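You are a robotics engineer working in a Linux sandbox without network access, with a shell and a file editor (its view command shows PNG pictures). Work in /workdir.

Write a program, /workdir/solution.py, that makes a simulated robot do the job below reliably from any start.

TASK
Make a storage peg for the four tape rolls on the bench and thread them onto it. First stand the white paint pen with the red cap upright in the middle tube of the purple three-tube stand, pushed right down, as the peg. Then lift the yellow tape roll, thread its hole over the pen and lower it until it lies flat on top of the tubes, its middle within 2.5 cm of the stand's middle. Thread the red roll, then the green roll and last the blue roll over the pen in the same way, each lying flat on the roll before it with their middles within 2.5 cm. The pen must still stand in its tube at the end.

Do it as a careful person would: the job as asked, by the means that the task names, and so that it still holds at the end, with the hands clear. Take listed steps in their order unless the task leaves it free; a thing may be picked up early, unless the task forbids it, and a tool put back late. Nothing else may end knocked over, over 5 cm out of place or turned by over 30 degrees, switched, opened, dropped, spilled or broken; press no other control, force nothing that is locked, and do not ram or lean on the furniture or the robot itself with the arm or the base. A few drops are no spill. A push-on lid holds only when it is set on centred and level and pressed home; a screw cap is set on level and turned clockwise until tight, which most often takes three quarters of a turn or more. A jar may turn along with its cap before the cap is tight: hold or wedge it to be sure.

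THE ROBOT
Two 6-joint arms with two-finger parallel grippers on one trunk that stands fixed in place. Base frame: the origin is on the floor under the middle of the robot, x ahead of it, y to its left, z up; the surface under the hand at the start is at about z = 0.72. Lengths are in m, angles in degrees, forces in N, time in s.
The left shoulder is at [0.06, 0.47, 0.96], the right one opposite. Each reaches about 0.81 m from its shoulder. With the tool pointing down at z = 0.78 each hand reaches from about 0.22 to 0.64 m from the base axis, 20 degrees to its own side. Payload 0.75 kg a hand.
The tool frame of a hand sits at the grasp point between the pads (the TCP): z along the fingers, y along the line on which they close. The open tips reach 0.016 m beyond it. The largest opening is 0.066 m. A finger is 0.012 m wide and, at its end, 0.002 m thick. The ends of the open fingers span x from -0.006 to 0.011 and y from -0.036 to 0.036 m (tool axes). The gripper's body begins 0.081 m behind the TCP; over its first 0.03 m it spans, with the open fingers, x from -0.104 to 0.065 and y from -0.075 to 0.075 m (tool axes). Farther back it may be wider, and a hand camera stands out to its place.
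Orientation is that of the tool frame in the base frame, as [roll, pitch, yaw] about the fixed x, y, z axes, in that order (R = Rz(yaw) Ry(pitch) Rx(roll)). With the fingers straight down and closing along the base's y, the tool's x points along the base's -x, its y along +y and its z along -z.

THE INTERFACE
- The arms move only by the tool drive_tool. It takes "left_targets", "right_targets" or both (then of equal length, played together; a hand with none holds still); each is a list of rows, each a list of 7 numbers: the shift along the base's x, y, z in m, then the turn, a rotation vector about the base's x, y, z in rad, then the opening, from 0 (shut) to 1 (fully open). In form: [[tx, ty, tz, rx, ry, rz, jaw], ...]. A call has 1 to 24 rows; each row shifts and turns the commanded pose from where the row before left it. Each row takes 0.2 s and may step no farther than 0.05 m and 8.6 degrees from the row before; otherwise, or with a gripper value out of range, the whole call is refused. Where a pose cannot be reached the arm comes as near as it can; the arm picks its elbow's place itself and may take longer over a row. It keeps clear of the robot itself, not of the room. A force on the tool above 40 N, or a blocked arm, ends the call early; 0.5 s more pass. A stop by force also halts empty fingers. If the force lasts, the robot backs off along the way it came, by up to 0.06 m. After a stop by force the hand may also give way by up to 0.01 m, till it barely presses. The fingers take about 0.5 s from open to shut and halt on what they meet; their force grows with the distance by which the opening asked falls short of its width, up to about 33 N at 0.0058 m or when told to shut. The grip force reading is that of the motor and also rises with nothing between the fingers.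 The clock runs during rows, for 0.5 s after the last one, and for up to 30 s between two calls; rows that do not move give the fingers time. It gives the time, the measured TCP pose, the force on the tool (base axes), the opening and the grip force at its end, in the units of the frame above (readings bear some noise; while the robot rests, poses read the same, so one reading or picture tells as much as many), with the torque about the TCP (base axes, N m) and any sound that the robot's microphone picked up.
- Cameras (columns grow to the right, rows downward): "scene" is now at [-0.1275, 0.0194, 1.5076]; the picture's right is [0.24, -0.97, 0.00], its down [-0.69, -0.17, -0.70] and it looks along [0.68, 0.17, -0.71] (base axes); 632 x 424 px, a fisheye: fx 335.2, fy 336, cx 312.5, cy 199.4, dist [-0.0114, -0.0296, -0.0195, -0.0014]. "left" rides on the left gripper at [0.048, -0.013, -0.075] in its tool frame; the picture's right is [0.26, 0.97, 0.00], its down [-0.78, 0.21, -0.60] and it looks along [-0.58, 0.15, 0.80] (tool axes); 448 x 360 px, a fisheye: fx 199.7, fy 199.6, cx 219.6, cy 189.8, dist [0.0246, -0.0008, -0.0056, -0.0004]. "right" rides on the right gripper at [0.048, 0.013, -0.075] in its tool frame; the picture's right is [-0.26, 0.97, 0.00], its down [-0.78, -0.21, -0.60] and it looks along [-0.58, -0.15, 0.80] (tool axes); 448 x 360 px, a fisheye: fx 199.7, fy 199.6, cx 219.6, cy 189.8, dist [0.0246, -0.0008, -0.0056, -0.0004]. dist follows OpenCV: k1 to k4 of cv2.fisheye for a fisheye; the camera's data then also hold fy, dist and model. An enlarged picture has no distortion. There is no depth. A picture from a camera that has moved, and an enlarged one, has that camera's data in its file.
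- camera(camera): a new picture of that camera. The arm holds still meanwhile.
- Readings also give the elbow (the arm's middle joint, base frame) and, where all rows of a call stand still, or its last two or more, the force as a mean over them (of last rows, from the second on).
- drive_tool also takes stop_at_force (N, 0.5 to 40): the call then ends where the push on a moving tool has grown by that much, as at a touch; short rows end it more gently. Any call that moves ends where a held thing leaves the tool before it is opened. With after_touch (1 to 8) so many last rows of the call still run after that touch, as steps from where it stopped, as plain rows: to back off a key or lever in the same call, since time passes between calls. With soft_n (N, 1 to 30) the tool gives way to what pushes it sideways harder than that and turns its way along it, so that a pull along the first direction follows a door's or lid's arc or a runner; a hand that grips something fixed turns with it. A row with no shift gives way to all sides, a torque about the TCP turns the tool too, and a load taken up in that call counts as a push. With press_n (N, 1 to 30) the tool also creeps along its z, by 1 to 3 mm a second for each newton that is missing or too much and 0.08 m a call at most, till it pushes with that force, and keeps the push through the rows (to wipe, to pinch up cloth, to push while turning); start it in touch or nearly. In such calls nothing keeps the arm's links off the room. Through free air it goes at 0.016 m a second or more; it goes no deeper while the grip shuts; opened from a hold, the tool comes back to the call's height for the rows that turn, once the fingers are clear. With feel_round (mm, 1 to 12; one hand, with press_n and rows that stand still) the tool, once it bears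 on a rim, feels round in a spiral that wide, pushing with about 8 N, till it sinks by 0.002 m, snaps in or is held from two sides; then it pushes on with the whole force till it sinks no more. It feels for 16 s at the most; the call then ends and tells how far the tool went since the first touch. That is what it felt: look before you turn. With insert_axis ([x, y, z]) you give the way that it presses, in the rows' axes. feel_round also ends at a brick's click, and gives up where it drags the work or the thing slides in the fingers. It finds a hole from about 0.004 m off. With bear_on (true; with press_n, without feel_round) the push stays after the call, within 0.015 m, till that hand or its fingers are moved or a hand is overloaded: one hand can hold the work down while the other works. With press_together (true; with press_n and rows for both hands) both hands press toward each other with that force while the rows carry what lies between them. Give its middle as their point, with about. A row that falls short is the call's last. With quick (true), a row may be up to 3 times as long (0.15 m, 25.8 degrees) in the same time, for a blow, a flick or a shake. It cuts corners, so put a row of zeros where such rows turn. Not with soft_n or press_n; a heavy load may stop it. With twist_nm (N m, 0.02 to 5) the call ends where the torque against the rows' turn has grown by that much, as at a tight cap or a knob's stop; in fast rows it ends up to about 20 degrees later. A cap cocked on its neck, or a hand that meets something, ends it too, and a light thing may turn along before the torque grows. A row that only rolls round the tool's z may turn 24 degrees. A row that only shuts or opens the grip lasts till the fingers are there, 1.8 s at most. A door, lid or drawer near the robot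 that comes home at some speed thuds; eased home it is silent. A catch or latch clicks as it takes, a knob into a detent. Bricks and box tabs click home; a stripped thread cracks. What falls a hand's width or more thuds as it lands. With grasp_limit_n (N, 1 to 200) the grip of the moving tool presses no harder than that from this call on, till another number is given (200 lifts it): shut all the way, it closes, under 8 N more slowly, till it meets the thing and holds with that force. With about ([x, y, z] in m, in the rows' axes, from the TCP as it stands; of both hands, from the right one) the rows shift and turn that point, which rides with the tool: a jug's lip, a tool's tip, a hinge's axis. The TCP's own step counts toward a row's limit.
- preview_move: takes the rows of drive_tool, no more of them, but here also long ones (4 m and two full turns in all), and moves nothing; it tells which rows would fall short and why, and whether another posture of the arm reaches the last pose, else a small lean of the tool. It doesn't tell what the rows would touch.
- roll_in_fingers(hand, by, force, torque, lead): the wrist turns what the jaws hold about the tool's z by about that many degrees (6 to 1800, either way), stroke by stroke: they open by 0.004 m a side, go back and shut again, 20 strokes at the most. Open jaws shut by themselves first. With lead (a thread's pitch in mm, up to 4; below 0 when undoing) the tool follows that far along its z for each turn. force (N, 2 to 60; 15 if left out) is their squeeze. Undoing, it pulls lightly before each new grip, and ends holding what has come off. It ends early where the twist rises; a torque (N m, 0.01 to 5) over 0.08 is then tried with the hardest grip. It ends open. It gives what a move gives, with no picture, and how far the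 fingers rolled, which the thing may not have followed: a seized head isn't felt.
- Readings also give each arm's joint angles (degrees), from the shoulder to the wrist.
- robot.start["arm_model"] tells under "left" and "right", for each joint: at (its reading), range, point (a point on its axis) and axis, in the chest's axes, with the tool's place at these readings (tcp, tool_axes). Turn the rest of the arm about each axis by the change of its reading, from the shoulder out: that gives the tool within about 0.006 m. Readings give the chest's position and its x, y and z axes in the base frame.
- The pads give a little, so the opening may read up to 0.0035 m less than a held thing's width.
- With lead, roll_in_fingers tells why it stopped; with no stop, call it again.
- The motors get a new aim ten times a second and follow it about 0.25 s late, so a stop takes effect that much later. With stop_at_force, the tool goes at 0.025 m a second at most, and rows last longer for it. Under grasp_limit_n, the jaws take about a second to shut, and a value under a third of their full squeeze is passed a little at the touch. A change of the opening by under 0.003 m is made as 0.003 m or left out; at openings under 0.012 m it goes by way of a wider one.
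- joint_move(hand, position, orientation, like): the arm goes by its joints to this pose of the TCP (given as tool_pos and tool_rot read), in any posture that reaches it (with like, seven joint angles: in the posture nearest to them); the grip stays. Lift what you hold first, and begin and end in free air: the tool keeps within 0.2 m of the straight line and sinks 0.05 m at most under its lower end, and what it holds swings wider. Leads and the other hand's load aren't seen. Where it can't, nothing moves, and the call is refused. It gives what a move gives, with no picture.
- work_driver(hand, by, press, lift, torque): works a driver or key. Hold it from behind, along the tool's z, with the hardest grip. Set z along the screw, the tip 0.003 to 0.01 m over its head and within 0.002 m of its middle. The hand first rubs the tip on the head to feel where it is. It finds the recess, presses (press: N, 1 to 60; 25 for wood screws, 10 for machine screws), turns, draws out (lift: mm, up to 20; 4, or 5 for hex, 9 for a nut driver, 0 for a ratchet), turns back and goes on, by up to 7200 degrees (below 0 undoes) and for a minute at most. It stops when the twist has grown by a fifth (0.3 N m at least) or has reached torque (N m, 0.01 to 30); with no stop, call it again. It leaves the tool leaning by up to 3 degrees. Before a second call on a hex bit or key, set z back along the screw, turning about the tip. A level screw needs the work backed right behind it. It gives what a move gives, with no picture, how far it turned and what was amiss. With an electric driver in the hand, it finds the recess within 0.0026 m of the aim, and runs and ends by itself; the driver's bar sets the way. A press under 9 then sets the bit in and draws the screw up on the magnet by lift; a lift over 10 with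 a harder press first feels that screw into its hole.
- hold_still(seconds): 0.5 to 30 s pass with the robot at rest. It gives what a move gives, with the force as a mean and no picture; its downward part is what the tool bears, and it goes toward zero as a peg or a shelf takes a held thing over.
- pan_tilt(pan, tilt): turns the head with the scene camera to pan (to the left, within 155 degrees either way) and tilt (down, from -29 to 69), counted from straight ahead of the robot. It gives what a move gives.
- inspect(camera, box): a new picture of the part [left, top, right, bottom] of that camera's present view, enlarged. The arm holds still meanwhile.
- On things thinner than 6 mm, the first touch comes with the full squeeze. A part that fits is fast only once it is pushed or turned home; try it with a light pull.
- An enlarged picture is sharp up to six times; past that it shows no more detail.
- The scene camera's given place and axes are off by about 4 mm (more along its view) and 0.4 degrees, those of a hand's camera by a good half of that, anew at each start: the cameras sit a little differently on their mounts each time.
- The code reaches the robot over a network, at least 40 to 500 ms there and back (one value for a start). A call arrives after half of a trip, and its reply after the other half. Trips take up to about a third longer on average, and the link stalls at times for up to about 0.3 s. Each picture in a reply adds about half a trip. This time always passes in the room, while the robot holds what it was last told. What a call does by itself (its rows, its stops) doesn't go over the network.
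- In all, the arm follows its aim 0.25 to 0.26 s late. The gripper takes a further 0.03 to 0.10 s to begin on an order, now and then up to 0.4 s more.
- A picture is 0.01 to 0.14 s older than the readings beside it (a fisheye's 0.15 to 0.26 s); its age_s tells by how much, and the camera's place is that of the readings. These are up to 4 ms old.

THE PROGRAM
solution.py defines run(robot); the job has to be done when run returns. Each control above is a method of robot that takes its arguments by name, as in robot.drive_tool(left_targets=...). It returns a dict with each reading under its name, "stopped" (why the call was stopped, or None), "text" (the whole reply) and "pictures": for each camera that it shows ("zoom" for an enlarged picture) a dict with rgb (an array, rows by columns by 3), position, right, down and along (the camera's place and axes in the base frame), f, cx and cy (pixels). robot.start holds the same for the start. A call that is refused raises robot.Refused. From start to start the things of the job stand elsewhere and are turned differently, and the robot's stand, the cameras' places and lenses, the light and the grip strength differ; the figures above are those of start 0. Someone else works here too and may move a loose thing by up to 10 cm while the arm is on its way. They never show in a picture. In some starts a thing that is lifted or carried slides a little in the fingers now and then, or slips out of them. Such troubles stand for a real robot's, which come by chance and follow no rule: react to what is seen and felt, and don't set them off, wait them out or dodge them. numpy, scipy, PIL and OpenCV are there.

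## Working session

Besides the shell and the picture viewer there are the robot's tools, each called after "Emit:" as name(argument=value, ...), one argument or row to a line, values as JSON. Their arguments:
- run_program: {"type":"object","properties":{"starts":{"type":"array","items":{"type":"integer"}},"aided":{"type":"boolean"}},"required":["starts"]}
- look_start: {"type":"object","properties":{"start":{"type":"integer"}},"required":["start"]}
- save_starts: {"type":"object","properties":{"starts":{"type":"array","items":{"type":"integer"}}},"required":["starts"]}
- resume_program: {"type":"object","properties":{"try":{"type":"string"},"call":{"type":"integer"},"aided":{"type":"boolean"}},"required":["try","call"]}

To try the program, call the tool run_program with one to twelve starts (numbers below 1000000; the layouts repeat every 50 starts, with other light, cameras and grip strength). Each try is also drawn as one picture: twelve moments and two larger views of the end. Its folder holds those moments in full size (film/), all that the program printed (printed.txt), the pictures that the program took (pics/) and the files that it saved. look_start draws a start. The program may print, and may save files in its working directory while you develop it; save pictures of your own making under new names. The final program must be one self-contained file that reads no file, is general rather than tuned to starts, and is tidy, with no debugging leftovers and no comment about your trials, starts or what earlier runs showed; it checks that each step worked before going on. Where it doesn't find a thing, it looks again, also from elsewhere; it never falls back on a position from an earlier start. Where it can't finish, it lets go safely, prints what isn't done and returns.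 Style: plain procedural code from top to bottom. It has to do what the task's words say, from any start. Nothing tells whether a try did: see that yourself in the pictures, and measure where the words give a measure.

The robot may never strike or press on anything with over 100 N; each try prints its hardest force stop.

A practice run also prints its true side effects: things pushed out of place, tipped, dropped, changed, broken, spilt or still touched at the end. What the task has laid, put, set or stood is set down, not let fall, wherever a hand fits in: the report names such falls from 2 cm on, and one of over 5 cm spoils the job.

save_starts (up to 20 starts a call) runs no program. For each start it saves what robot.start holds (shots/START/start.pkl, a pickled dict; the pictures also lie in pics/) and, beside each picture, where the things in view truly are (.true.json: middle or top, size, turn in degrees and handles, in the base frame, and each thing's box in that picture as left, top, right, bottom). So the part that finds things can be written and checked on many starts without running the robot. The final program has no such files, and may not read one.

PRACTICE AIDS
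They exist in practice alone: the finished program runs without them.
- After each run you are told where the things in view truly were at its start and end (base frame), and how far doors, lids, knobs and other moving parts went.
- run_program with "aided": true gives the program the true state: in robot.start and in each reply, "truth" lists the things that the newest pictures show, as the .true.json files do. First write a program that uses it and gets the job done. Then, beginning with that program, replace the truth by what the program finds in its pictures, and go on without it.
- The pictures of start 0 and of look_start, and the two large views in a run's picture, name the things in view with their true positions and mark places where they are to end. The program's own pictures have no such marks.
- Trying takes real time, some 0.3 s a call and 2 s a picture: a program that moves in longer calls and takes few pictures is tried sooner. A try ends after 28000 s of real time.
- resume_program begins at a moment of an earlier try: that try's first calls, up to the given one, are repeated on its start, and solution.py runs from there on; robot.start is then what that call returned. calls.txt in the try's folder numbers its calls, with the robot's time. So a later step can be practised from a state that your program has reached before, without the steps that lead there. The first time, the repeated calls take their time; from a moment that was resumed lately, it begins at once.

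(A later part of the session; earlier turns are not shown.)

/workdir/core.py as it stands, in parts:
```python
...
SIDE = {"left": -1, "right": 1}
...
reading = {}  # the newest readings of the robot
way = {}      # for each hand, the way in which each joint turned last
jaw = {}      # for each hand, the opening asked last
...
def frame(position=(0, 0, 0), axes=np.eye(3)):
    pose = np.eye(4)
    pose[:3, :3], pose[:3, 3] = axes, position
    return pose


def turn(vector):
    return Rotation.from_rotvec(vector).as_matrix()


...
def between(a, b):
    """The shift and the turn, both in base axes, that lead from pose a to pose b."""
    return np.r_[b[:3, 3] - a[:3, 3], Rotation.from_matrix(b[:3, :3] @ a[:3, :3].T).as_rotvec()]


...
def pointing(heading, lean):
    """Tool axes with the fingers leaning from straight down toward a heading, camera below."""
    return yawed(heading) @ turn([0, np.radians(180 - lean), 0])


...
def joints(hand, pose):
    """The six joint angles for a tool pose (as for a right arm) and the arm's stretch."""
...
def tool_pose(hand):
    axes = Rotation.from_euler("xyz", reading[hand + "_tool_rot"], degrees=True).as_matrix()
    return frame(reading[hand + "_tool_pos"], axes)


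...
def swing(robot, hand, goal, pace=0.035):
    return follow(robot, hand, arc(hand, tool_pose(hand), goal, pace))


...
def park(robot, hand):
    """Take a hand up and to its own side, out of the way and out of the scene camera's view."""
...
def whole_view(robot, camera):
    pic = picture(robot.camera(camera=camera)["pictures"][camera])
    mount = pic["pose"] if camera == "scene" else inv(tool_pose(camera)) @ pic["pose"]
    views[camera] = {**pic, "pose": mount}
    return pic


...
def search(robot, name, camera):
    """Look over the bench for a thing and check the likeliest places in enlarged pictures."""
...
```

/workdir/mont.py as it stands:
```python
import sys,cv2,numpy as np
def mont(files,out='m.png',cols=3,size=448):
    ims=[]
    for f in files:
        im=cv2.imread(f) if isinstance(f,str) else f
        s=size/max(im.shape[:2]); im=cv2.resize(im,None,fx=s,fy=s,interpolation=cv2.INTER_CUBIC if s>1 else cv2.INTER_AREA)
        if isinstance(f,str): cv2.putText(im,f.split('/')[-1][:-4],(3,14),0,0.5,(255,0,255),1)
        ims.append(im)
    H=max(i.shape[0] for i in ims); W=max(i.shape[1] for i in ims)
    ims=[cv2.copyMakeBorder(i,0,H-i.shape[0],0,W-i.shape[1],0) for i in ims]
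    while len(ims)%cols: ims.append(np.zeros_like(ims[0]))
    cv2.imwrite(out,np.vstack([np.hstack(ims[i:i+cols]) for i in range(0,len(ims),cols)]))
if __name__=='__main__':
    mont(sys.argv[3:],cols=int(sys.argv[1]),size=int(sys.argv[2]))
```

View /workdir/m.png

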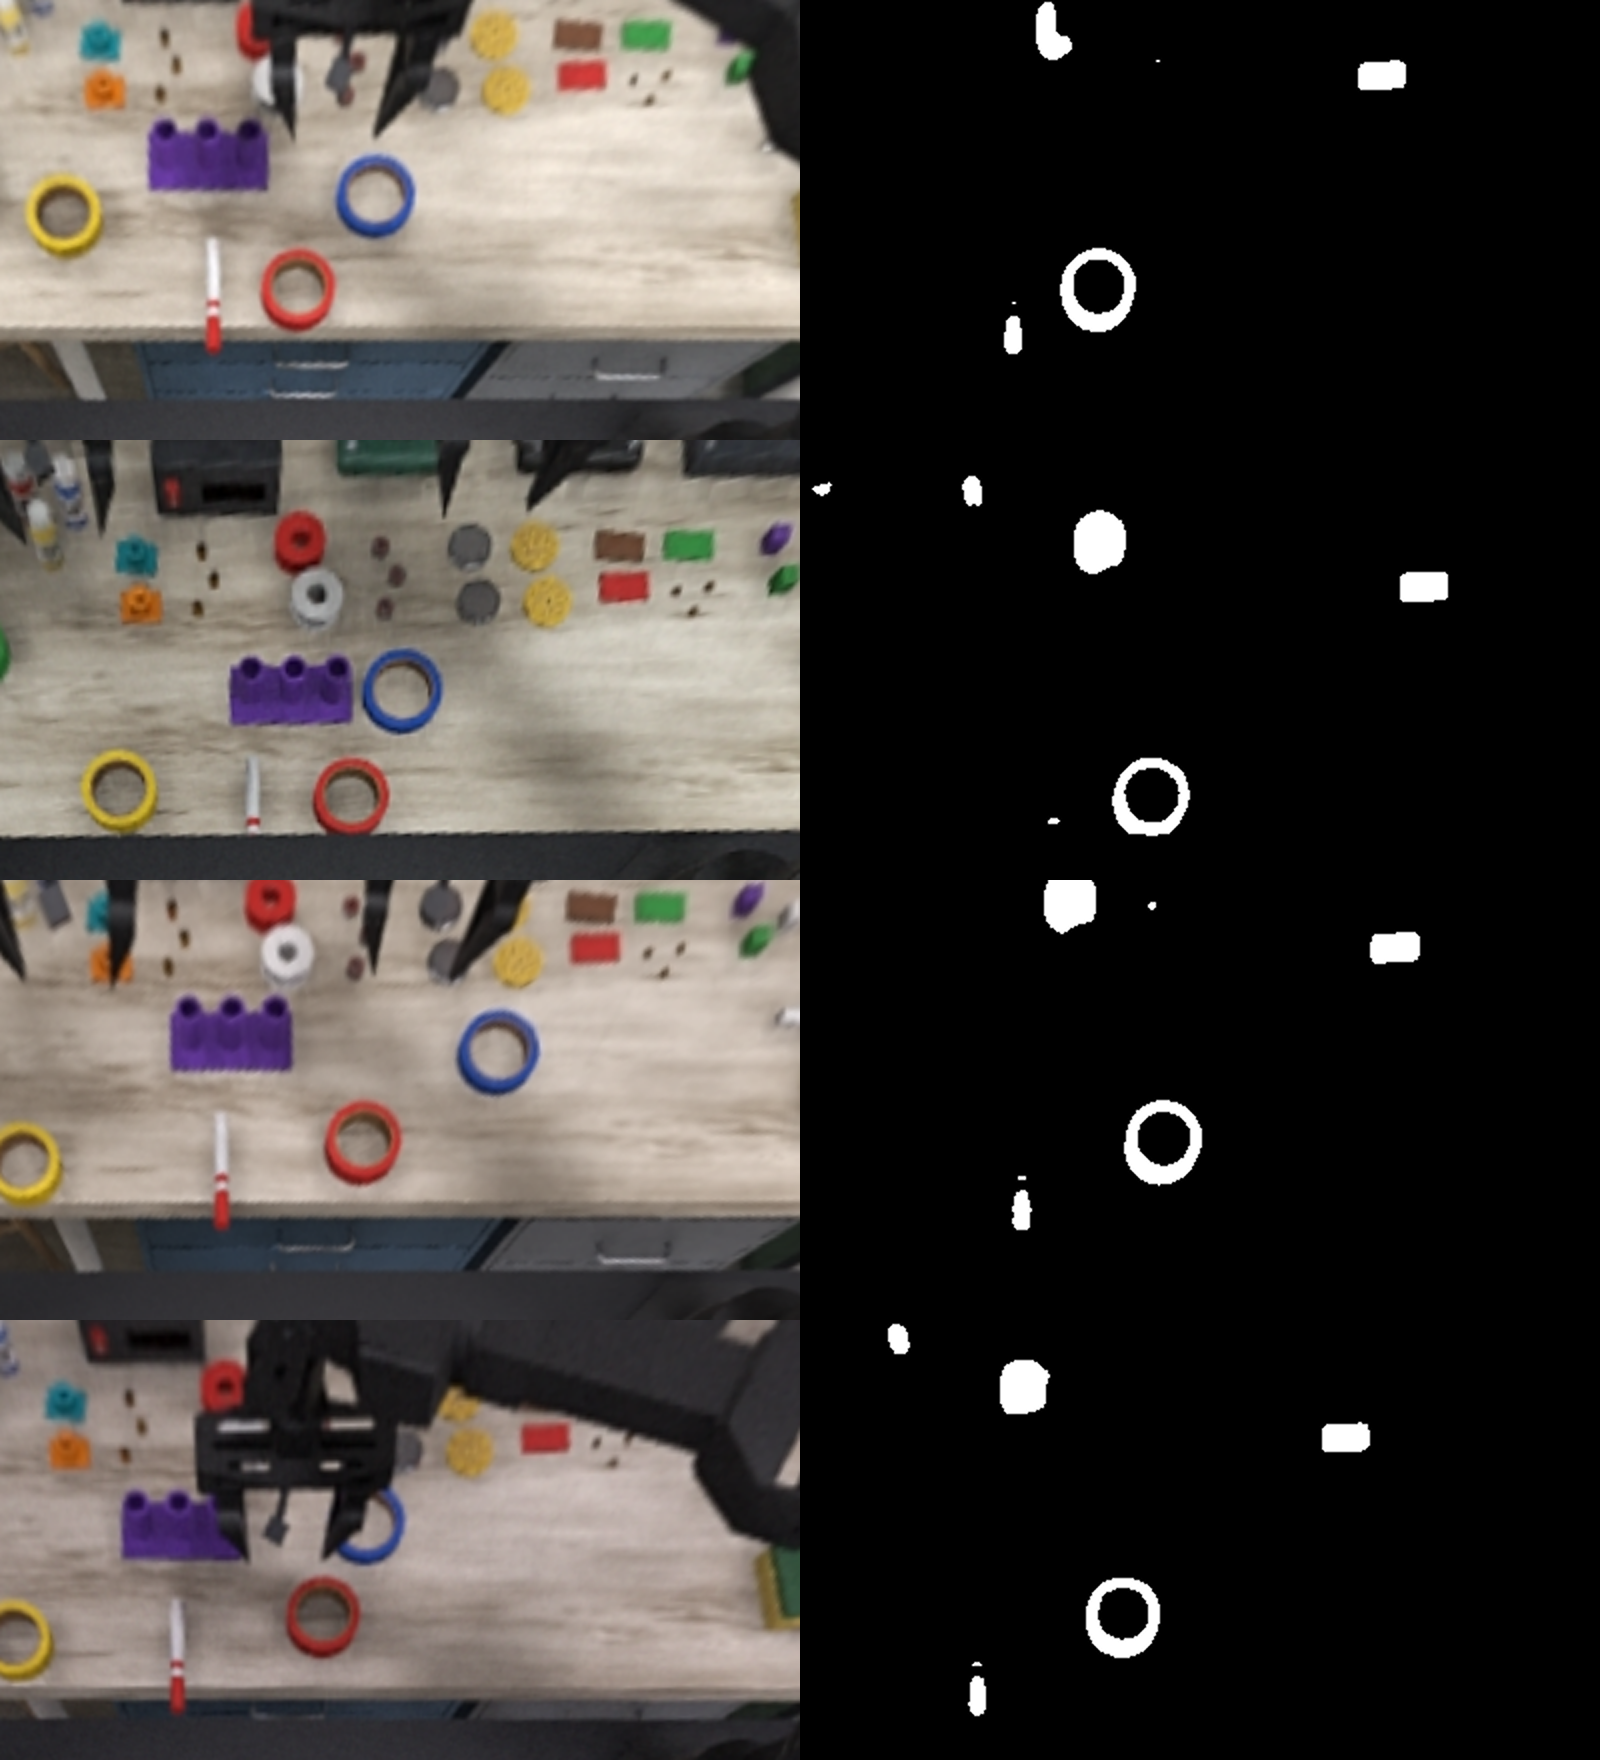

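```bash
cd /workdir && python3 mont.py 2 800 shots/6/pics/000_scene.png shots/16/pics/000_scene.png shots/6/pics/000_left.png shots/6/pics/000_right.png; cat shots/6/pics/000_scene.json | head -40
```

```text
{"position": [-0.1344, 0.01, 1.4951], "right": [0.1365, -0.9906, 0.0], "down": [-0.8075, -0.1113, -0.5793], "along": [0.5739, 0.0791, -0.8151], "f": 335.2, "cx": 312.5, "cy": 199.4, "fy": 336.0, "dist": [-0.0114, -0.0296, -0.0195, -0.0014], "model": "fisheye", "age_s": 0.219}
```

View /workdir/m.png

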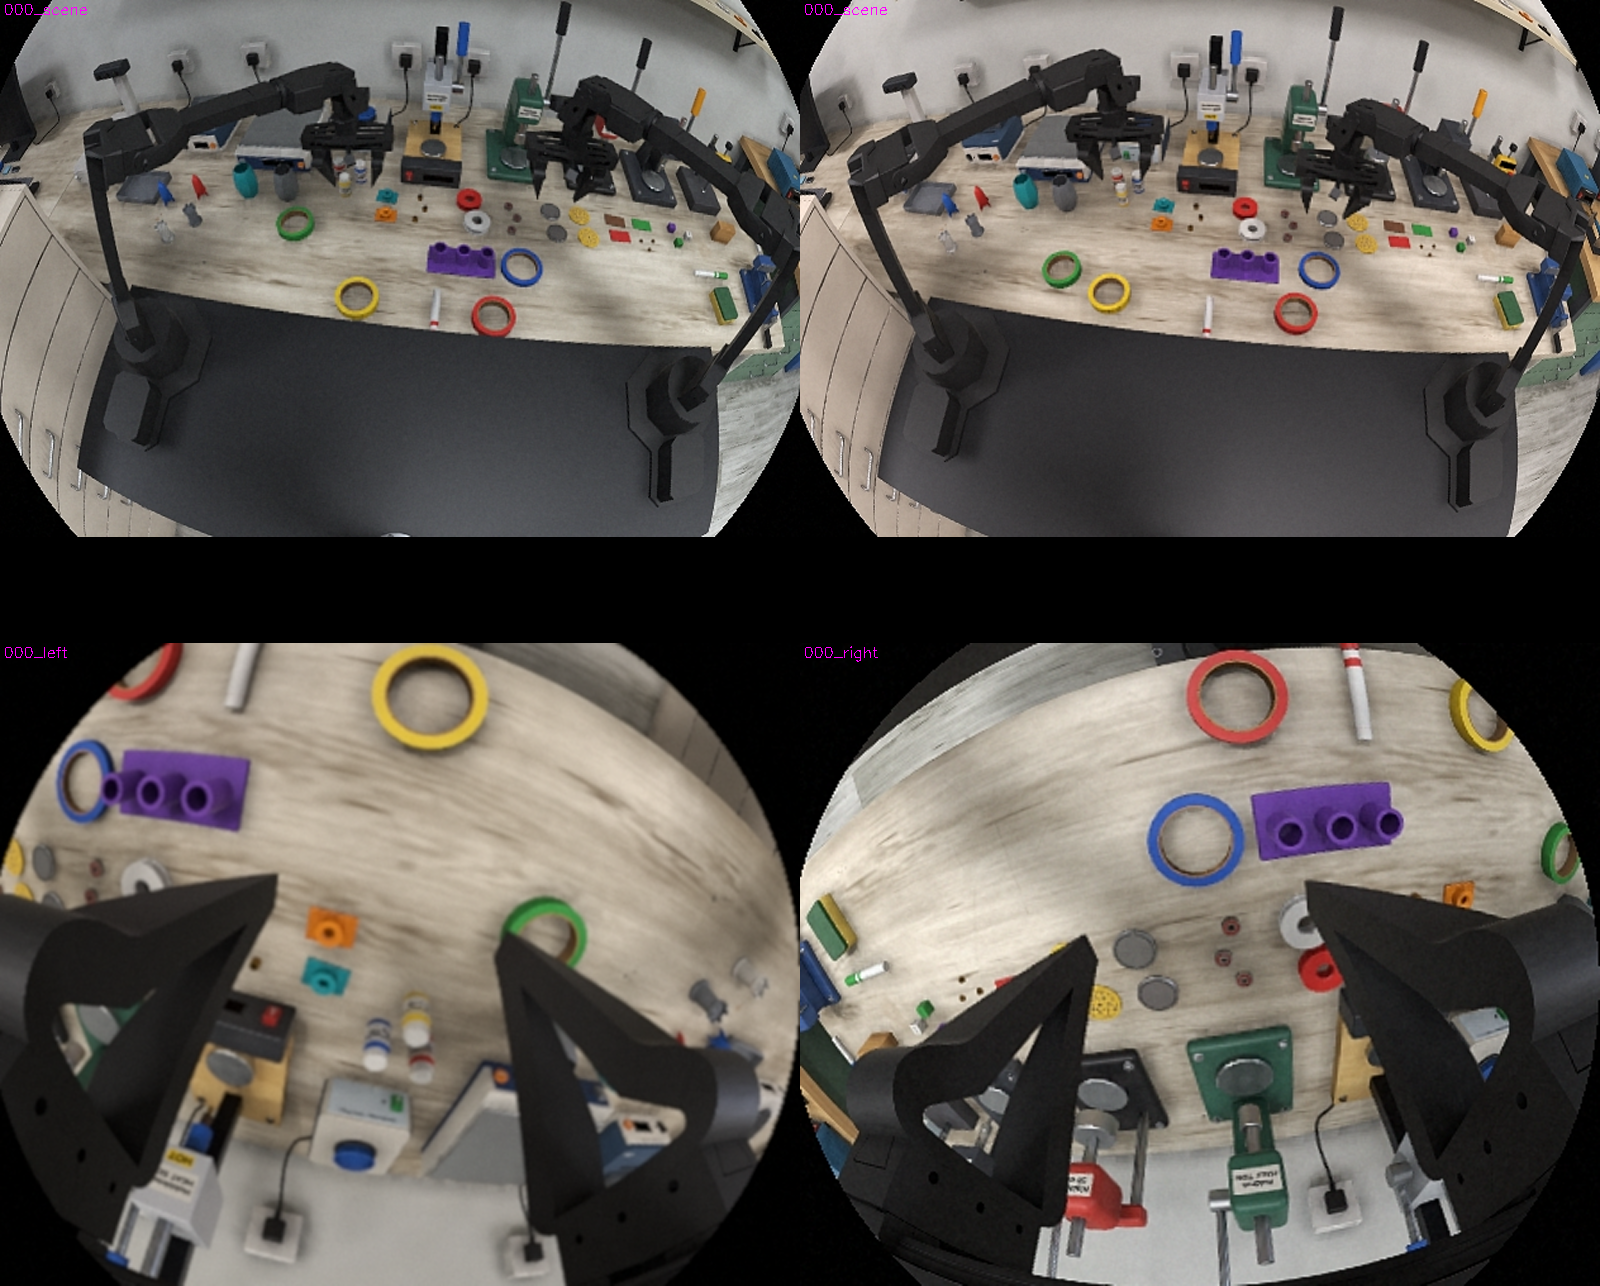

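```bash
cd /workdir && grep -l -i preview runs/*/printed.txt exp*.py; grep -h -i -m6 "short\|itself\|posture" runs/*/printed.txt | cut -c1-400 | head -20
```

```text
{'stopped': None, 'text': 'right hand would fall short: row 1 (row 1: joint 5 at its end (1 is at the shoulder); short by 0.039 m and 34.0 degrees; no clear posture reaches the last pose from here; it does with the tool turned by [2.0, 0.0, -30.0] degrees about the base axes)', 'right hand would fall short': 'row 1 (row 1: joint 5 at its end (1 is at the shoulder); short by 0.039 m and 34.0 degree
```

```bash
cd /workdir && sed '/^def run(robot)/,$d' core.py > base.py && cat base.py > solution.py && cat >> solution.py <<'E'
import pickle
def run(robot):
    reading.update(robot.start)
    for hand in SIDE:
        way[hand], jaw[hand] = np.zeros(6), 1.0
        whole_view(robot, hand)
    park(robot,'left')
    hand='right'
    swing(robot,hand,frame([0.34,-0.1,0.88],pointing(0,0)))
    whole_view(robot,'right')
    cur=tool_pose(hand)
    def pv(goal,via=None):
        rows=[]
        c=cur
        for g in ([via] if via is not None else [])+[goal]:
            rows.append([*map(float,between(c,g)),0.5]); c=g
        return robot.preview_move(right_targets=rows)['text']
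    # pen grips
    for x in (0.25,0.21):
      for flip in (0,1):
        for lean in (0,10,20,30,40):
            ax=pointing(0,lean)
            if flip: ax=ax@np.diag([-1,-1,1])
            g=frame([x,-0.03,0.735],ax)
            via=frame([0.34,-0.03,0.8],pointing(100 if flip else 0,0))
            print('pen',x,flip,lean,np.round(joints(hand,g)[0]),pv(g,via)[:230])
    # tip toward deck
    for z in (0.74,0.78,0.80,0.82,0.84,0.86):
        g=frame([0.05,-0.1,z],pointing(0,0)); via=frame([0.34,-0.1,z],pointing(0,0))
        print('tip',z,pv(g,via)[:230])
    g=frame([0.1,-0.1,0.7],pointing(0,0)); via=frame([0.1,-0.1,0.95],pointing(0,0))
    print('down',pv(g,via)[:230])
    swing(robot,hand,frame([0.36,-0.1,0.85],pointing(0,-20)))
    whole_view(robot,'right')
    swing(robot,hand,frame([0.3,-0.15,0.85],pointing(90,45)))
    whole_view(robot,'right')
E
```

```text
(no output)
```

Emit:
run_program(
  starts=[6],
)

```text
start 6: the program ran to its end; ended at 15 s after 37 calls; force stops 0; side effects: none; picture: runs/009_start6/film.png
truly, at the start (base frame, m): paint pen middle [0.259, -0.02, 0.728], turned -90.0 degrees; paint pen stand middle well top [0.4, -0.068, 0.728], turned 90.0 degrees; tape roll middle [0.279, 0.142, 0.73], turned 64.0 degrees; assembly bench top [0.61, -0.05, 0.72], turned 0.0 degrees; tape roll middle [0.268, -0.139, 0.73], turned -83.0 degrees; tape roll middle [0.454, 0.323, 0.73], turned -180.0 degrees; masking tape middle [0.401, -0.204, 0.726], turned 0.0 degrees; printed mount middle [0.51, 0.115, 0.729], turned -88.0 degrees; paint pot cap middle [0.575, 0.225, 0.772], turned -92.0 degrees; paint pot middle [0.575, 0.225, 0.747], turned -92.0 degrees; printed mount middle [0.57, 0.12, 0.729], turned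 -95.0 degrees; paint pen stand middle [0.4, -0.068, 0.744], turned 90.0 degrees; paint pot cap middle [0.625, 0.195, 0.772], turned -88.0 degrees; ball bearing middle [0.505, -0.185, 0.723], turned -92.0 degrees; brass insert middle [0.575, 0.04, 0.726], turned -95.0 degrees; paint pot cap middle [0.63, 0.25, 0.772], turned -95.0 degrees
truly, at the end (base frame, m): paint pen middle [0.259, -0.02, 0.728], turned -90.0 degrees; paint pen stand middle well top [0.4, -0.068, 0.728], turned 90.0 degrees; tape roll middle [0.279, 0.142, 0.73], turned 64.0 degrees; assembly bench top [0.61, -0.05, 0.72], turned 0.0 degrees; tape roll middle [0.268, -0.139, 0.73], turned -83.0 degrees; tape roll middle [0.454, 0.323, 0.73], turned -180.0 degrees; masking tape middle [0.401, -0.204, 0.726], turned 0.0 degrees; paint pen stand middle [0.4, -0.068, 0.744], turned 90.0 degrees; paint pen cap middle [0.205, -0.02, 0.728], turned -90.0 degrees; ball bearing middle [0.505, -0.185, 0.723], turned -92.0 degrees; idler wheel middle [0.512, -0.1, 0.729], turned -88.0 degrees; ball bearing middle [0.545, -0.2, 0.723], turned -88.0 degrees; badge back middle [0.512, -0.3, 0.723], turned -88.0 degrees; game turret middle [0.44, 0.6, 0.748], turned -95.0 degrees; game turret middle [0.38, 0.66, 0.748], turned -88.0 degrees; brass insert middle [0.505, 0.045, 0.726], turned -92.0 degrees
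5.  51. 129.] right hand would fall short: row 2 (row 2: the arm would meet the robot's body; short by 0.069 m and 19.0 degrees; no clear posture reaches the last pose from here)
pen 0.21 1 0 [  71.   43.   91.   -0.   47. -109.] right hand would fall short: row 2 (row 2: the arm would meet the robot's body; short by 0.008 m and 4.0 degrees; no clear posture reaches the last pose from here; it does with the tool turned by [-11.0, 11.0, 0.0] degrees about t
pen 0.21 1 10 [ 75.  42.  94. -14.  43. -94.] right hand would fall short: row 2 (row 2: the arm would meet the robot's body; short by 0.034 m and 19.0 degrees; no clear posture reaches the last pose from here; it does with the tool turned by [0.0, 15.0, 0.0] degrees about th
pen 0.21 1 20 [ 79.  42.  96. -30.  43. -78.] right hand would fall short: row 2 (row 2: the arm would meet the robot's body; short by 0.055 m and 31.0 degrees; no clear posture reaches the last pose from here; it does with the tool turned by [0.0, 30.0, -1.0] degrees about t
pen 0.21 1 30 [ 84.  43.  96. -44.  46. -64.] right hand would fall short: row 2 (row 2: the arm would meet the robot's body; short by 0.071 m and 41.0 degrees; no clear posture reaches the last pose from here)
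pen 0.21 1 40 [ 87.  46.  96. -55.  51. -51.] right hand would fall short: row 2 (row 2: the arm would meet the robot's body; short by 0.081 m and 49.0 degrees; no clear posture reaches the last pose from here)
tip 0.74 right hand would fall short: row 2 (row 2: the arm would meet the robot's body; short by 0.198 m and 0.0 degrees; no clear posture reaches the last pose from here)
tip 0.78 right hand would fall short: row 2 (row 2: the arm would meet the robot's body; short by 0.161 m and 0.0 degrees; no clear posture reaches the last pose from here)
tip 0.8 right hand would fall short: row 2 (row 2: the arm would meet the robot's body; short by 0.15 m and 0.0 degrees; no clear posture reaches the last pose from here)
tip 0.82 right hand would fall short: row 2 (row 2: the arm would meet the robot's body; short by 0.147 m and 0.0 degrees; no clear posture reaches the last pose from here)
tip 0.84 right hand would fall short: row 2 (row 2: the arm would meet the robot's body; short by 0.142 m and 0.0 degrees; no clear posture reaches the last pose from here)
tip 0.86 every row is in reach
down right hand would fall short: row 2 (row 2: the arm would meet the robot's body; short by 0.151 m and 0.0 degrees; no clear posture reaches the last pose from here)
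```

```bash
cd /workdir && cut -c1-190 runs/009_start6/printed.txt; ls runs/009_start6/pics; python3 mont.py 2 700 runs/009_start6/pics/*right.png runs/009_start6/film.png
```

```text
pen 0.25 0 0 [67. 45. 86. -0. 49. 67.] every row is in reach
pen 0.25 0 10 [ 71.  43.  90. -14.  44.  80.] right hand would fall short: row 2 (row 2: the arm would meet the robot's body; short by 0.011 m and 1.0 degrees; no clear posture reaches the l
pen 0.25 0 20 [ 75.  43.  93. -29.  42.  96.] right hand would fall short: row 2 (row 2: the arm would meet the robot's body; short by 0.022 m and 4.0 degrees; no clear posture reaches the l
pen 0.25 0 30 [ 78.  44.  95. -45.  44. 112.] right hand would fall short: row 2 (row 2: the arm would meet the robot's body; short by 0.027 m and 8.0 degrees; no clear posture reaches the l
pen 0.25 0 40 [ 82.  46.  95. -58.  49. 126.] right hand would fall short: row 2 (row 2: the arm would meet the robot's body; short by 0.033 m and 12.0 degrees; no clear posture reaches the 
pen 0.25 1 0 [  67.   45.   86.   -0.   49. -113.] every row is in reach
pen 0.25 1 10 [  71.   43.   90.  -14.   44. -100.] right hand would fall short: row 2 (row 2: the arm would meet the robot's body; short by 0.026 m and 19.0 degrees; no clear posture reache
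pen 0.25 1 20 [ 75.  43.  93. -29.  42. -84.] right hand would fall short: row 2 (row 2: the arm would meet the robot's body; short by 0.043 m and 31.0 degrees; no clear posture reaches the 
pen 0.25 1 30 [ 78.  44.  95. -45.  44. -68.] right hand would fall short: row 2 (row 2: the arm would meet the robot's body; short by 0.051 m and 39.0 degrees; no clear posture reaches the 
pen 0.25 1 40 [ 82.  46.  95. -58.  49. -54.] right hand would fall short: row 2 (row 2: the arm would meet the robot's body; short by 0.057 m and 44.0 degrees; no clear posture reaches the 
pen 0.21 0 0 [71. 43. 91. -0. 47. 71.] right hand would fall short: row 2 (row 2: the arm would meet the robot's body; short by 0.041 m and 0.0 degrees; no clear posture reaches the last pos
pen 0.21 0 10 [ 75.  42.  94. -14.  43.  86.] right hand would fall short: row 2 (row 2: the arm would meet the robot's body; short by 0.052 m and 3.0 degrees; no clear posture reaches the l
pen 0.21 0 20 [ 79.  42.  96. -30.  43. 102.] right hand would fall short: row 2 (row 2: the arm would meet the robot's body; short by 0.06 m and 8.0 degrees; no clear posture reaches the la
pen 0.21 0 30 [ 84.  43.  96. -44.  46. 116.] right hand would fall short: row 2 (row 2: the arm would meet the robot's body; short by 0.065 m and 14.0 degrees; no clear posture reaches the 
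pen 0.21 0 40 [ 87.  46.  96. -55.  51. 129.] right hand would fall short: row 2 (row 2: the arm would meet the robot's body; short by 0.069 m and 19.0 degrees; no clear posture reaches the 
pen 0.21 1 0 [  71.   43.   91.   -0.   47. -109.] right hand would fall short: row 2 (row 2: the arm would meet the robot's body; short by 0.008 m and 4.0 degrees; no clear posture reaches 
pen 0.21 1 10 [ 75.  42.  94. -14.  43. -94.] right hand would fall short: row 2 (row 2: the arm would meet the robot's body; short by 0.034 m and 19.0 degrees; no clear posture reaches the 
pen 0.21 1 20 [ 79.  42.  96. -30.  43. -78.] right hand would fall short: row 2 (row 2: the arm would meet the robot's body; short by 0.055 m and 31.0 degrees; no clear posture reaches the 
pen 0.21 1 30 [ 84.  43.  96. -44.  46. -64.] right hand would fall short: row 2 (row 2: the arm would meet the robot's body; short by 0.071 m and 41.0 degrees; no clear posture reaches the 
pen 0.21 1 40 [ 87.  46.  96. -55.  51. -51.] right hand would fall short: row 2 (row 2: the arm would meet the robot's body; short by 0.081 m and 49.0 degrees; no clear posture reaches the 
tip 0.74 right hand would fall short: row 2 (row 2: the arm would meet the robot's body; short by 0.198 m and 0.0 degrees; no clear posture reaches the last pose from here)
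tip 0.78 right hand would fall short: row 2 (row 2: the arm would meet the robot's body; short by 0.161 m and 0.0 degrees; no clear posture reaches the last pose from here)
tip 0.8 right hand would fall short: row 2 (row 2: the arm would meet the robot's body; short by 0.15 m and 0.0 degrees; no clear posture reaches the last pose from here)
tip 0.82 right hand would fall short: row 2 (row 2: the arm would meet the robot's body; short by 0.147 m and 0.0 degrees; no clear posture reaches the last pose from here)
tip 0.84 right hand would fall short: row 2 (row 2: the arm would meet the robot's body; short by 0.142 m and 0.0 degrees; no clear posture reaches the last pose from here)
tip 0.86 every row is in reach
down right hand would fall short: row 2 (row 2: the arm would meet the robot's body; short by 0.151 m and 0.0 degrees; no clear posture reaches the last pose from here)
000_left.json
000_left.png
000_right.json
000_right.png
000_scene.json
000_scene.png
001_left.json
001_left.png
002_right.json
002_right.png
005_right.json
005_right.png
035_right.json
035_right.png
039_right.json
039_right.png
```

View /workdir/runs/009_start6/film.png

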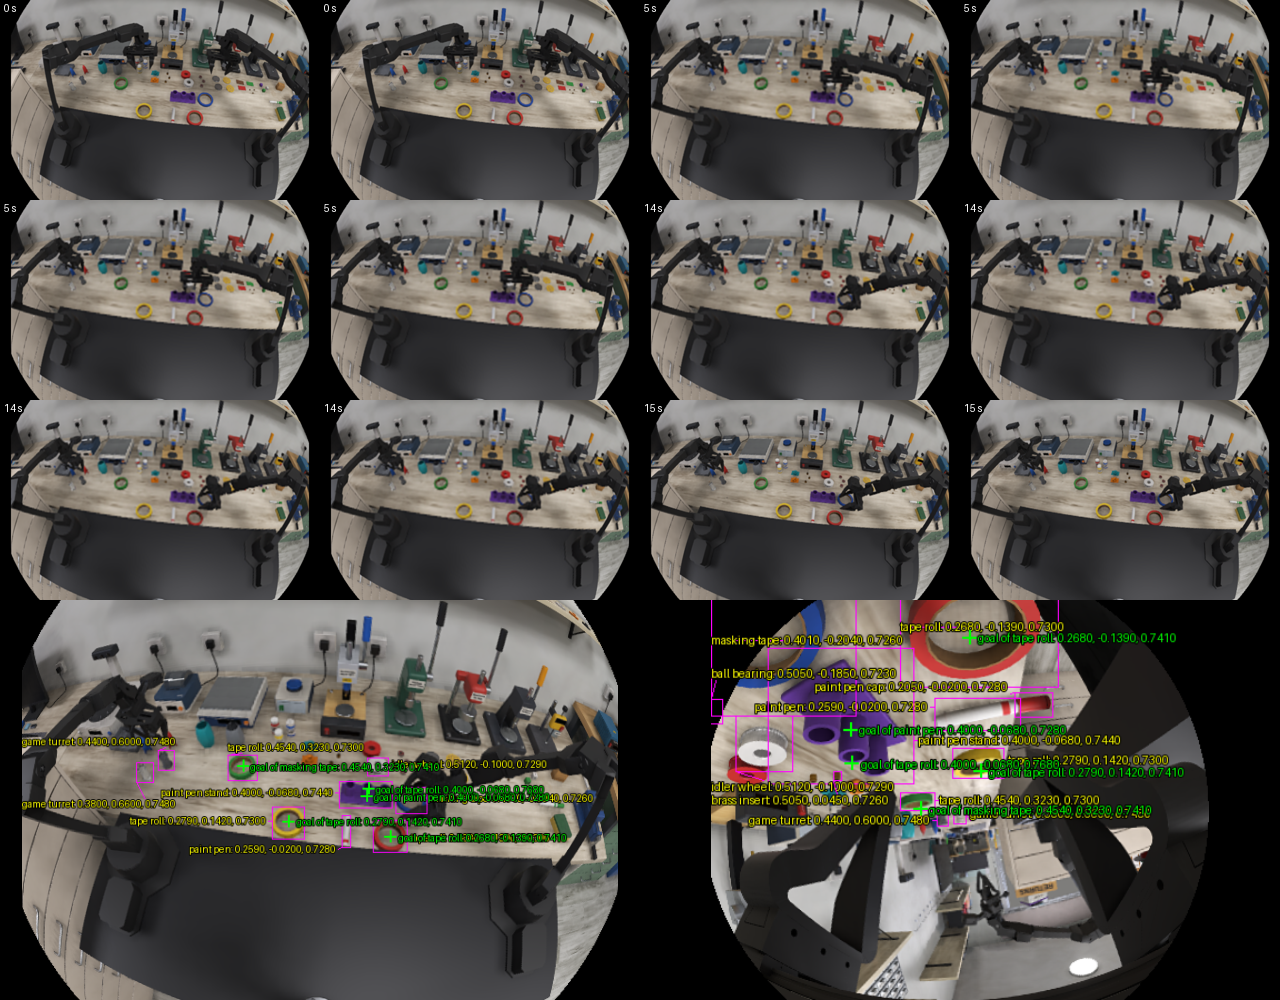

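```bash
cd /workdir && cat base.py > solution.py && cat >> solution.py <<'E'
import re
def run(robot):
    reading.update(robot.start)
    for hand in SIDE:
        way[hand], jaw[hand] = np.zeros(6), 1.0
    park(robot,'left')
    hand='right'
    swing(robot,hand,frame([0.34,-0.1,0.95],pointing(0,0)))
    cur=tool_pose(hand)
    def pv(path,j=1.0):
        rows=[]; c=cur
        for g in path:
            rows.append([*map(float,between(c,g)),j]); c=g
        t=robot.preview_move(right_targets=rows)['text']
        m=re.search(r"row (\d): ([^;]*); short by ([\d.]+) m and ([\d.]+)",t)
        if not m: return None
        if int(m[1])!=len(path) or 'body' not in m[2]: return t[20:130]
        return float(m[3])
    for j in (1.0,0.3):
      for h in (0,45,90,135,180):
        out=[]
        for z in (0.81,0.79,0.775,0.76,0.75,0.74,0.73,0.72,0.70,0.68):
            ax=pointing(h,0)
            r=pv([frame([0.34,-0.1,0.95],pointing(h/2,0)),frame([0.34,-0.1,z],ax),frame([0.1,-0.1,z],ax)],j)
            out.append((round(0.835-z,3),round(r+0.1-0.186,3) if isinstance(r,float) else r))
        print('side',j,h,out)
    for roll in (0,45,90,135,170,-45,-90):
        out=[]
        for lean in (20,30,40,50,60):
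            ax=pointing(90,lean)@turn([0,0,np.radians(roll)])
            mid=pointing(90,lean)@turn([0,0,np.radians(roll/2)])
            r=pv([frame([0.2,0.0,1.0],pointing(90,lean)),frame([0.1,0,1.0],mid),frame([0.06,0,1.0],ax),frame([0.06,0,0.8],ax)],0.3)
            out.append((lean,round(r+0.8-0.835,3) if isinstance(r,float) else r))
        print('down',roll,out)
E
```

```text
(no output)
```

Emit:
run_program(
  starts=[6],
  aided=true,
)

```text
start 6: the program ran to its end; ended at 17 s after 137 calls; force stops 0; side effects: none; picture: runs/010_start6/film.png
truly, at the start (base frame, m): paint pen middle [0.259, -0.02, 0.728], turned -90.0 degrees; paint pen stand middle well top [0.4, -0.068, 0.728], turned 90.0 degrees; tape roll middle [0.279, 0.142, 0.73], turned 64.0 degrees; assembly bench top [0.61, -0.05, 0.72], turned 0.0 degrees; tape roll middle [0.268, -0.139, 0.73], turned -83.0 degrees; tape roll middle [0.454, 0.323, 0.73], turned -180.0 degrees; masking tape middle [0.401, -0.204, 0.726], turned 0.0 degrees; printed mount middle [0.51, 0.115, 0.729], turned -88.0 degrees; paint pot cap middle [0.575, 0.225, 0.772], turned -92.0 degrees; paint pot middle [0.575, 0.225, 0.747], turned -92.0 degrees; printed mount middle [0.57, 0.12, 0.729], turned -95.0 degrees; paint pen stand middle [0.4, -0.068, 0.744], turned 90.0 degrees; paint pot cap middle [0.625, 0.195, 0.772], turned -88.0 degrees; ball bearing middle [0.505, -0.185, 0.723], turned -92.0 degrees; brass insert middle [0.575, 0.04, 0.726], turned -95.0 degrees; paint pot cap middle [0.63, 0.25, 0.772], turned -95.0 degrees
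truly, at the end (base frame, m): paint pen middle [0.259, -0.02, 0.728], turned -90.0 degrees; paint pen stand middle well top [0.4, -0.068, 0.728], turned 90.0 degrees; tape roll middle [0.279, 0.142, 0.73], turned 64.0 degrees; assembly bench top [0.61, -0.05, 0.72], turned 0.0 degrees; tape roll middle [0.268, -0.139, 0.73], turned -83.0 degrees; tape roll middle [0.454, 0.323, 0.73], turned -180.0 degrees; masking tape middle [0.401, -0.204, 0.726], turned 0.0 degrees; paint pen stand middle [0.4, -0.068, 0.744], turned 90.0 degrees; paint pen cap middle [0.205, -0.02, 0.728], turned -90.0 degrees; idler wheel middle [0.512, -0.1, 0.729], turned -88.0 degrees; game turret middle [0.44, 0.6, 0.748], turned -95.0 degrees; ball bearing middle [0.505, -0.185, 0.723], turned -92.0 degrees; game turret middle [0.38, 0.66, 0.748], turned -88.0 degrees; printed vase middle [0.552, 0.48, 0.765], turned 0.0 degrees; ball bearing middle [0.545, -0.2, 0.723], turned -88.0 degrees; idler wheel middle [0.58, -0.08, 0.729], turned -95.0 degrees
, 0.058), (0.105, 0.058), (0.115, 0.058), (0.135, 0.058), (0.155, 0.057)]
side 0.3 90 [(0.025, 0.038), (0.045, 0.046), (0.06, 0.048), (0.075, 0.048), (0.085, 0.064), (0.095, 0.064), (0.105, 0.064), (0.115, 0.064), (0.135, 0.064), (0.155, 0.064)]
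side 0.3 135 [(0.025, 0.037), (0.045, 0.047), (0.06, 0.052), (0.075, 0.054), (0.085, 0.057), (0.095, 0.057), (0.105, 0.074), (0.115, 0.077), (0.135, 0.082), (0.155, 0.082)]
side 0.3 180 [(0.025, 0.007), (0.045, 0.015), (0.06, 0.017), (0.075, 0.019), (0.085, 0.019), (0.095, 0.029), (0.105, 0.097), (0.115, 0.102), (0.135, 0.106), (0.155, 0.106)]
down 0 [(20, 0.014), (30, 0.014), (40, "l short: row 4 (row 4: the arm can't take that pose from this posture; short by 0.049 m and 0.0 degrees; no cl"), (50, "l short: row 4 (row 4: the arm can't take that pose from this posture; short by 0.135 m and 0.0 degrees; no cl"), (60, 0.017)]
down 45 [(20, 0.024), (30, 0.028), (40, 0.028), (50, 0.029), (60, 'l short: row 4 (row 4: joint 4 at its end (1 is at the shoulder); short by 0.101 m and 1.0 degrees; no clear p')]
down 90 [(20, 0.021), (30, 0.026), (40, 0.03), (50, "l short: row 4 (row 4: the arm can't take that pose from this posture; short by 0.136 m and 0.0 degrees; no cl"), (60, 'l short: row 4 (row 4: joint 4 at its end (1 is at the shoulder); short by 0.199 m and 1.0 degrees; no clear p')]
down 135 [(20, 0.02), (30, 0.023), (40, 0.027), (50, 'l short: row 4 (row 4: joint 6 at its end (1 is at the shoulder); short by 0.126 m and 1.0 degrees; no clear p'), (60, 'l short: row 3, 4 (row 3: joint 4 at its end (1 is at the shoulder); short by 0.008 m and 8.0 degrees; no clea')]
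down 170 [(20, 0.014), (30, 0.014), (40, 0.015), (50, 'l short: row 4 (row 4: joint 6 at its end (1 is at the shoulder); short by 0.136 m and 1.0 degrees; no clear p'), (60, 'l short: row 3, 4 (row 3: joint 4 at its end (1 is at the shoulder); short by 0.006 m and 9.0 degrees; no clea')]
down -45 [(20, 0.023), (30, 0.027), (40, 0.027), (50, "l short: row 4 (row 4: the arm can't take that pose from this posture; short by 0.132 m and 0.0 degrees; no cl"), (60, 'l short: row 4 (row 4: joint 6 at its end (1 is at the shoulder); short by 0.191 m and 0.0 degrees; no clear p')]
down -90 [(20, 0.02), (30, 0.025), (40, 0.03), (50, "l short: row 4 (row 4: the arm can't take that pose from this posture; short by 0.119 m and 0.0 degrees; no cl"), (60, 'l short: row 4 (row 4: joint 6 at its end (1 is at the shoulder); short by 0.191 m and 1.0 degrees; no clear p')]
```

```bash
cd /workdir && cat runs/010_start6/printed.txt | cut -c1-700
```

```text
side 1.0 0 [(0.025, 0.008), (0.045, 0.016), (0.06, 0.02), (0.075, 0.05), (0.085, 0.057), (0.095, 0.057), (0.105, 0.057), (0.115, 0.057), (0.135, 0.057), (0.155, 0.052)]
side 1.0 45 [(0.025, 0.036), (0.045, 0.049), (0.06, 0.054), (0.075, 0.054), (0.085, 0.057), (0.095, 0.058), (0.105, 0.058), (0.115, 0.058), (0.135, 0.058), (0.155, 0.057)]
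side 1.0 90 [(0.025, 0.038), (0.045, 0.046), (0.06, 0.048), (0.075, 0.048), (0.085, 0.064), (0.095, 0.064), (0.105, 0.064), (0.115, 0.064), (0.135, 0.064), (0.155, 0.064)]
side 1.0 135 [(0.025, 0.037), (0.045, 0.047), (0.06, 0.052), (0.075, 0.054), (0.085, 0.057), (0.095, 0.057), (0.105, 0.074), (0.115, 0.077), (0.135, 0.082), (0.155, 0.082)]
side 1.0 180 [(0.025, 0.007), (0.045, 0.015), (0.06, 0.017), (0.075, 0.019), (0.085, 0.019), (0.095, 0.029), (0.105, 0.097), (0.115, 0.102), (0.135, 0.106), (0.155, 0.106)]
side 0.3 0 [(0.025, 0.008), (0.045, 0.016), (0.06, 0.02), (0.075, 0.05), (0.085, 0.057), (0.095, 0.057), (0.105, 0.057), (0.115, 0.057), (0.135, 0.057), (0.155, 0.052)]
side 0.3 45 [(0.025, 0.036), (0.045, 0.049), (0.06, 0.054), (0.075, 0.054), (0.085, 0.057), (0.095, 0.058), (0.105, 0.058), (0.115, 0.058), (0.135, 0.058), (0.155, 0.057)]
side 0.3 90 [(0.025, 0.038), (0.045, 0.046), (0.06, 0.048), (0.075, 0.048), (0.085, 0.064), (0.095, 0.064), (0.105, 0.064), (0.115, 0.064), (0.135, 0.064), (0.155, 0.064)]
side 0.3 135 [(0.025, 0.037), (0.045, 0.047), (0.06, 0.052), (0.075, 0.054), (0.085, 0.057), (0.095, 0.057), (0.105, 0.074), (0.115, 0.077), (0.135, 0.082), (0.155, 0.082)]
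side 0.3 180 [(0.025, 0.007), (0.045, 0.015), (0.06, 0.017), (0.075, 0.019), (0.085, 0.019), (0.095, 0.029), (0.105, 0.097), (0.115, 0.102), (0.135, 0.106), (0.155, 0.106)]
down 0 [(20, 0.014), (30, 0.014), (40, "l short: row 4 (row 4: the arm can't take that pose from this posture; short by 0.049 m and 0.0 degrees; no cl"), (50, "l short: row 4 (row 4: the arm can't take that pose from this posture; short by 0.135 m and 0.0 degrees; no cl"), (60, 0.017)]
down 45 [(20, 0.024), (30, 0.028), (40, 0.028), (50, 0.029), (60, 'l short: row 4 (row 4: joint 4 at its end (1 is at the shoulder); short by 0.101 m and 1.0 degrees; no clear p')]
down 90 [(20, 0.021), (30, 0.026), (40, 0.03), (50, "l short: row 4 (row 4: the arm can't take that pose from this posture; short by 0.136 m and 0.0 degrees; no cl"), (60, 'l short: row 4 (row 4: joint 4 at its end (1 is at the shoulder); short by 0.199 m and 1.0 degrees; no clear p')]
down 135 [(20, 0.02), (30, 0.023), (40, 0.027), (50, 'l short: row 4 (row 4: joint 6 at its end (1 is at the shoulder); short by 0.126 m and 1.0 degrees; no clear p'), (60, 'l short: row 3, 4 (row 3: joint 4 at its end (1 is at the shoulder); short by 0.008 m and 8.0 degrees; no clea')]
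down 170 [(20, 0.014), (30, 0.014), (40, 0.015), (50, 'l short: row 4 (row 4: joint 6 at its end (1 is at the shoulder); short by 0.136 m and 1.0 degrees; no clear p'), (60, 'l short: row 3, 4 (row 3: joint 4 at its end (1 is at the shoulder); short by 0.006 m and 9.0 degrees; no clea')]
down -45 [(20, 0.023), (30, 0.027), (40, 0.027), (50, "l short: row 4 (row 4: the arm can't take that pose from this posture; short by 0.132 m and 0.0 degrees; no cl"), (60, 'l short: row 4 (row 4: joint 6 at its end (1 is at the shoulder); short by 0.191 m and 0.0 degrees; no clear p')]
down -90 [(20, 0.02), (30, 0.025), (40, 0.03), (50, "l short: row 4 (row 4: the arm can't take that pose from this posture; short by 0.119 m and 0.0 degrees; no cl"), (60, 'l short: row 4 (row 4: joint 6 at its end (1 is at the shoulder); short by 0.191 m and 1.0 degrees; no clear p')]
```

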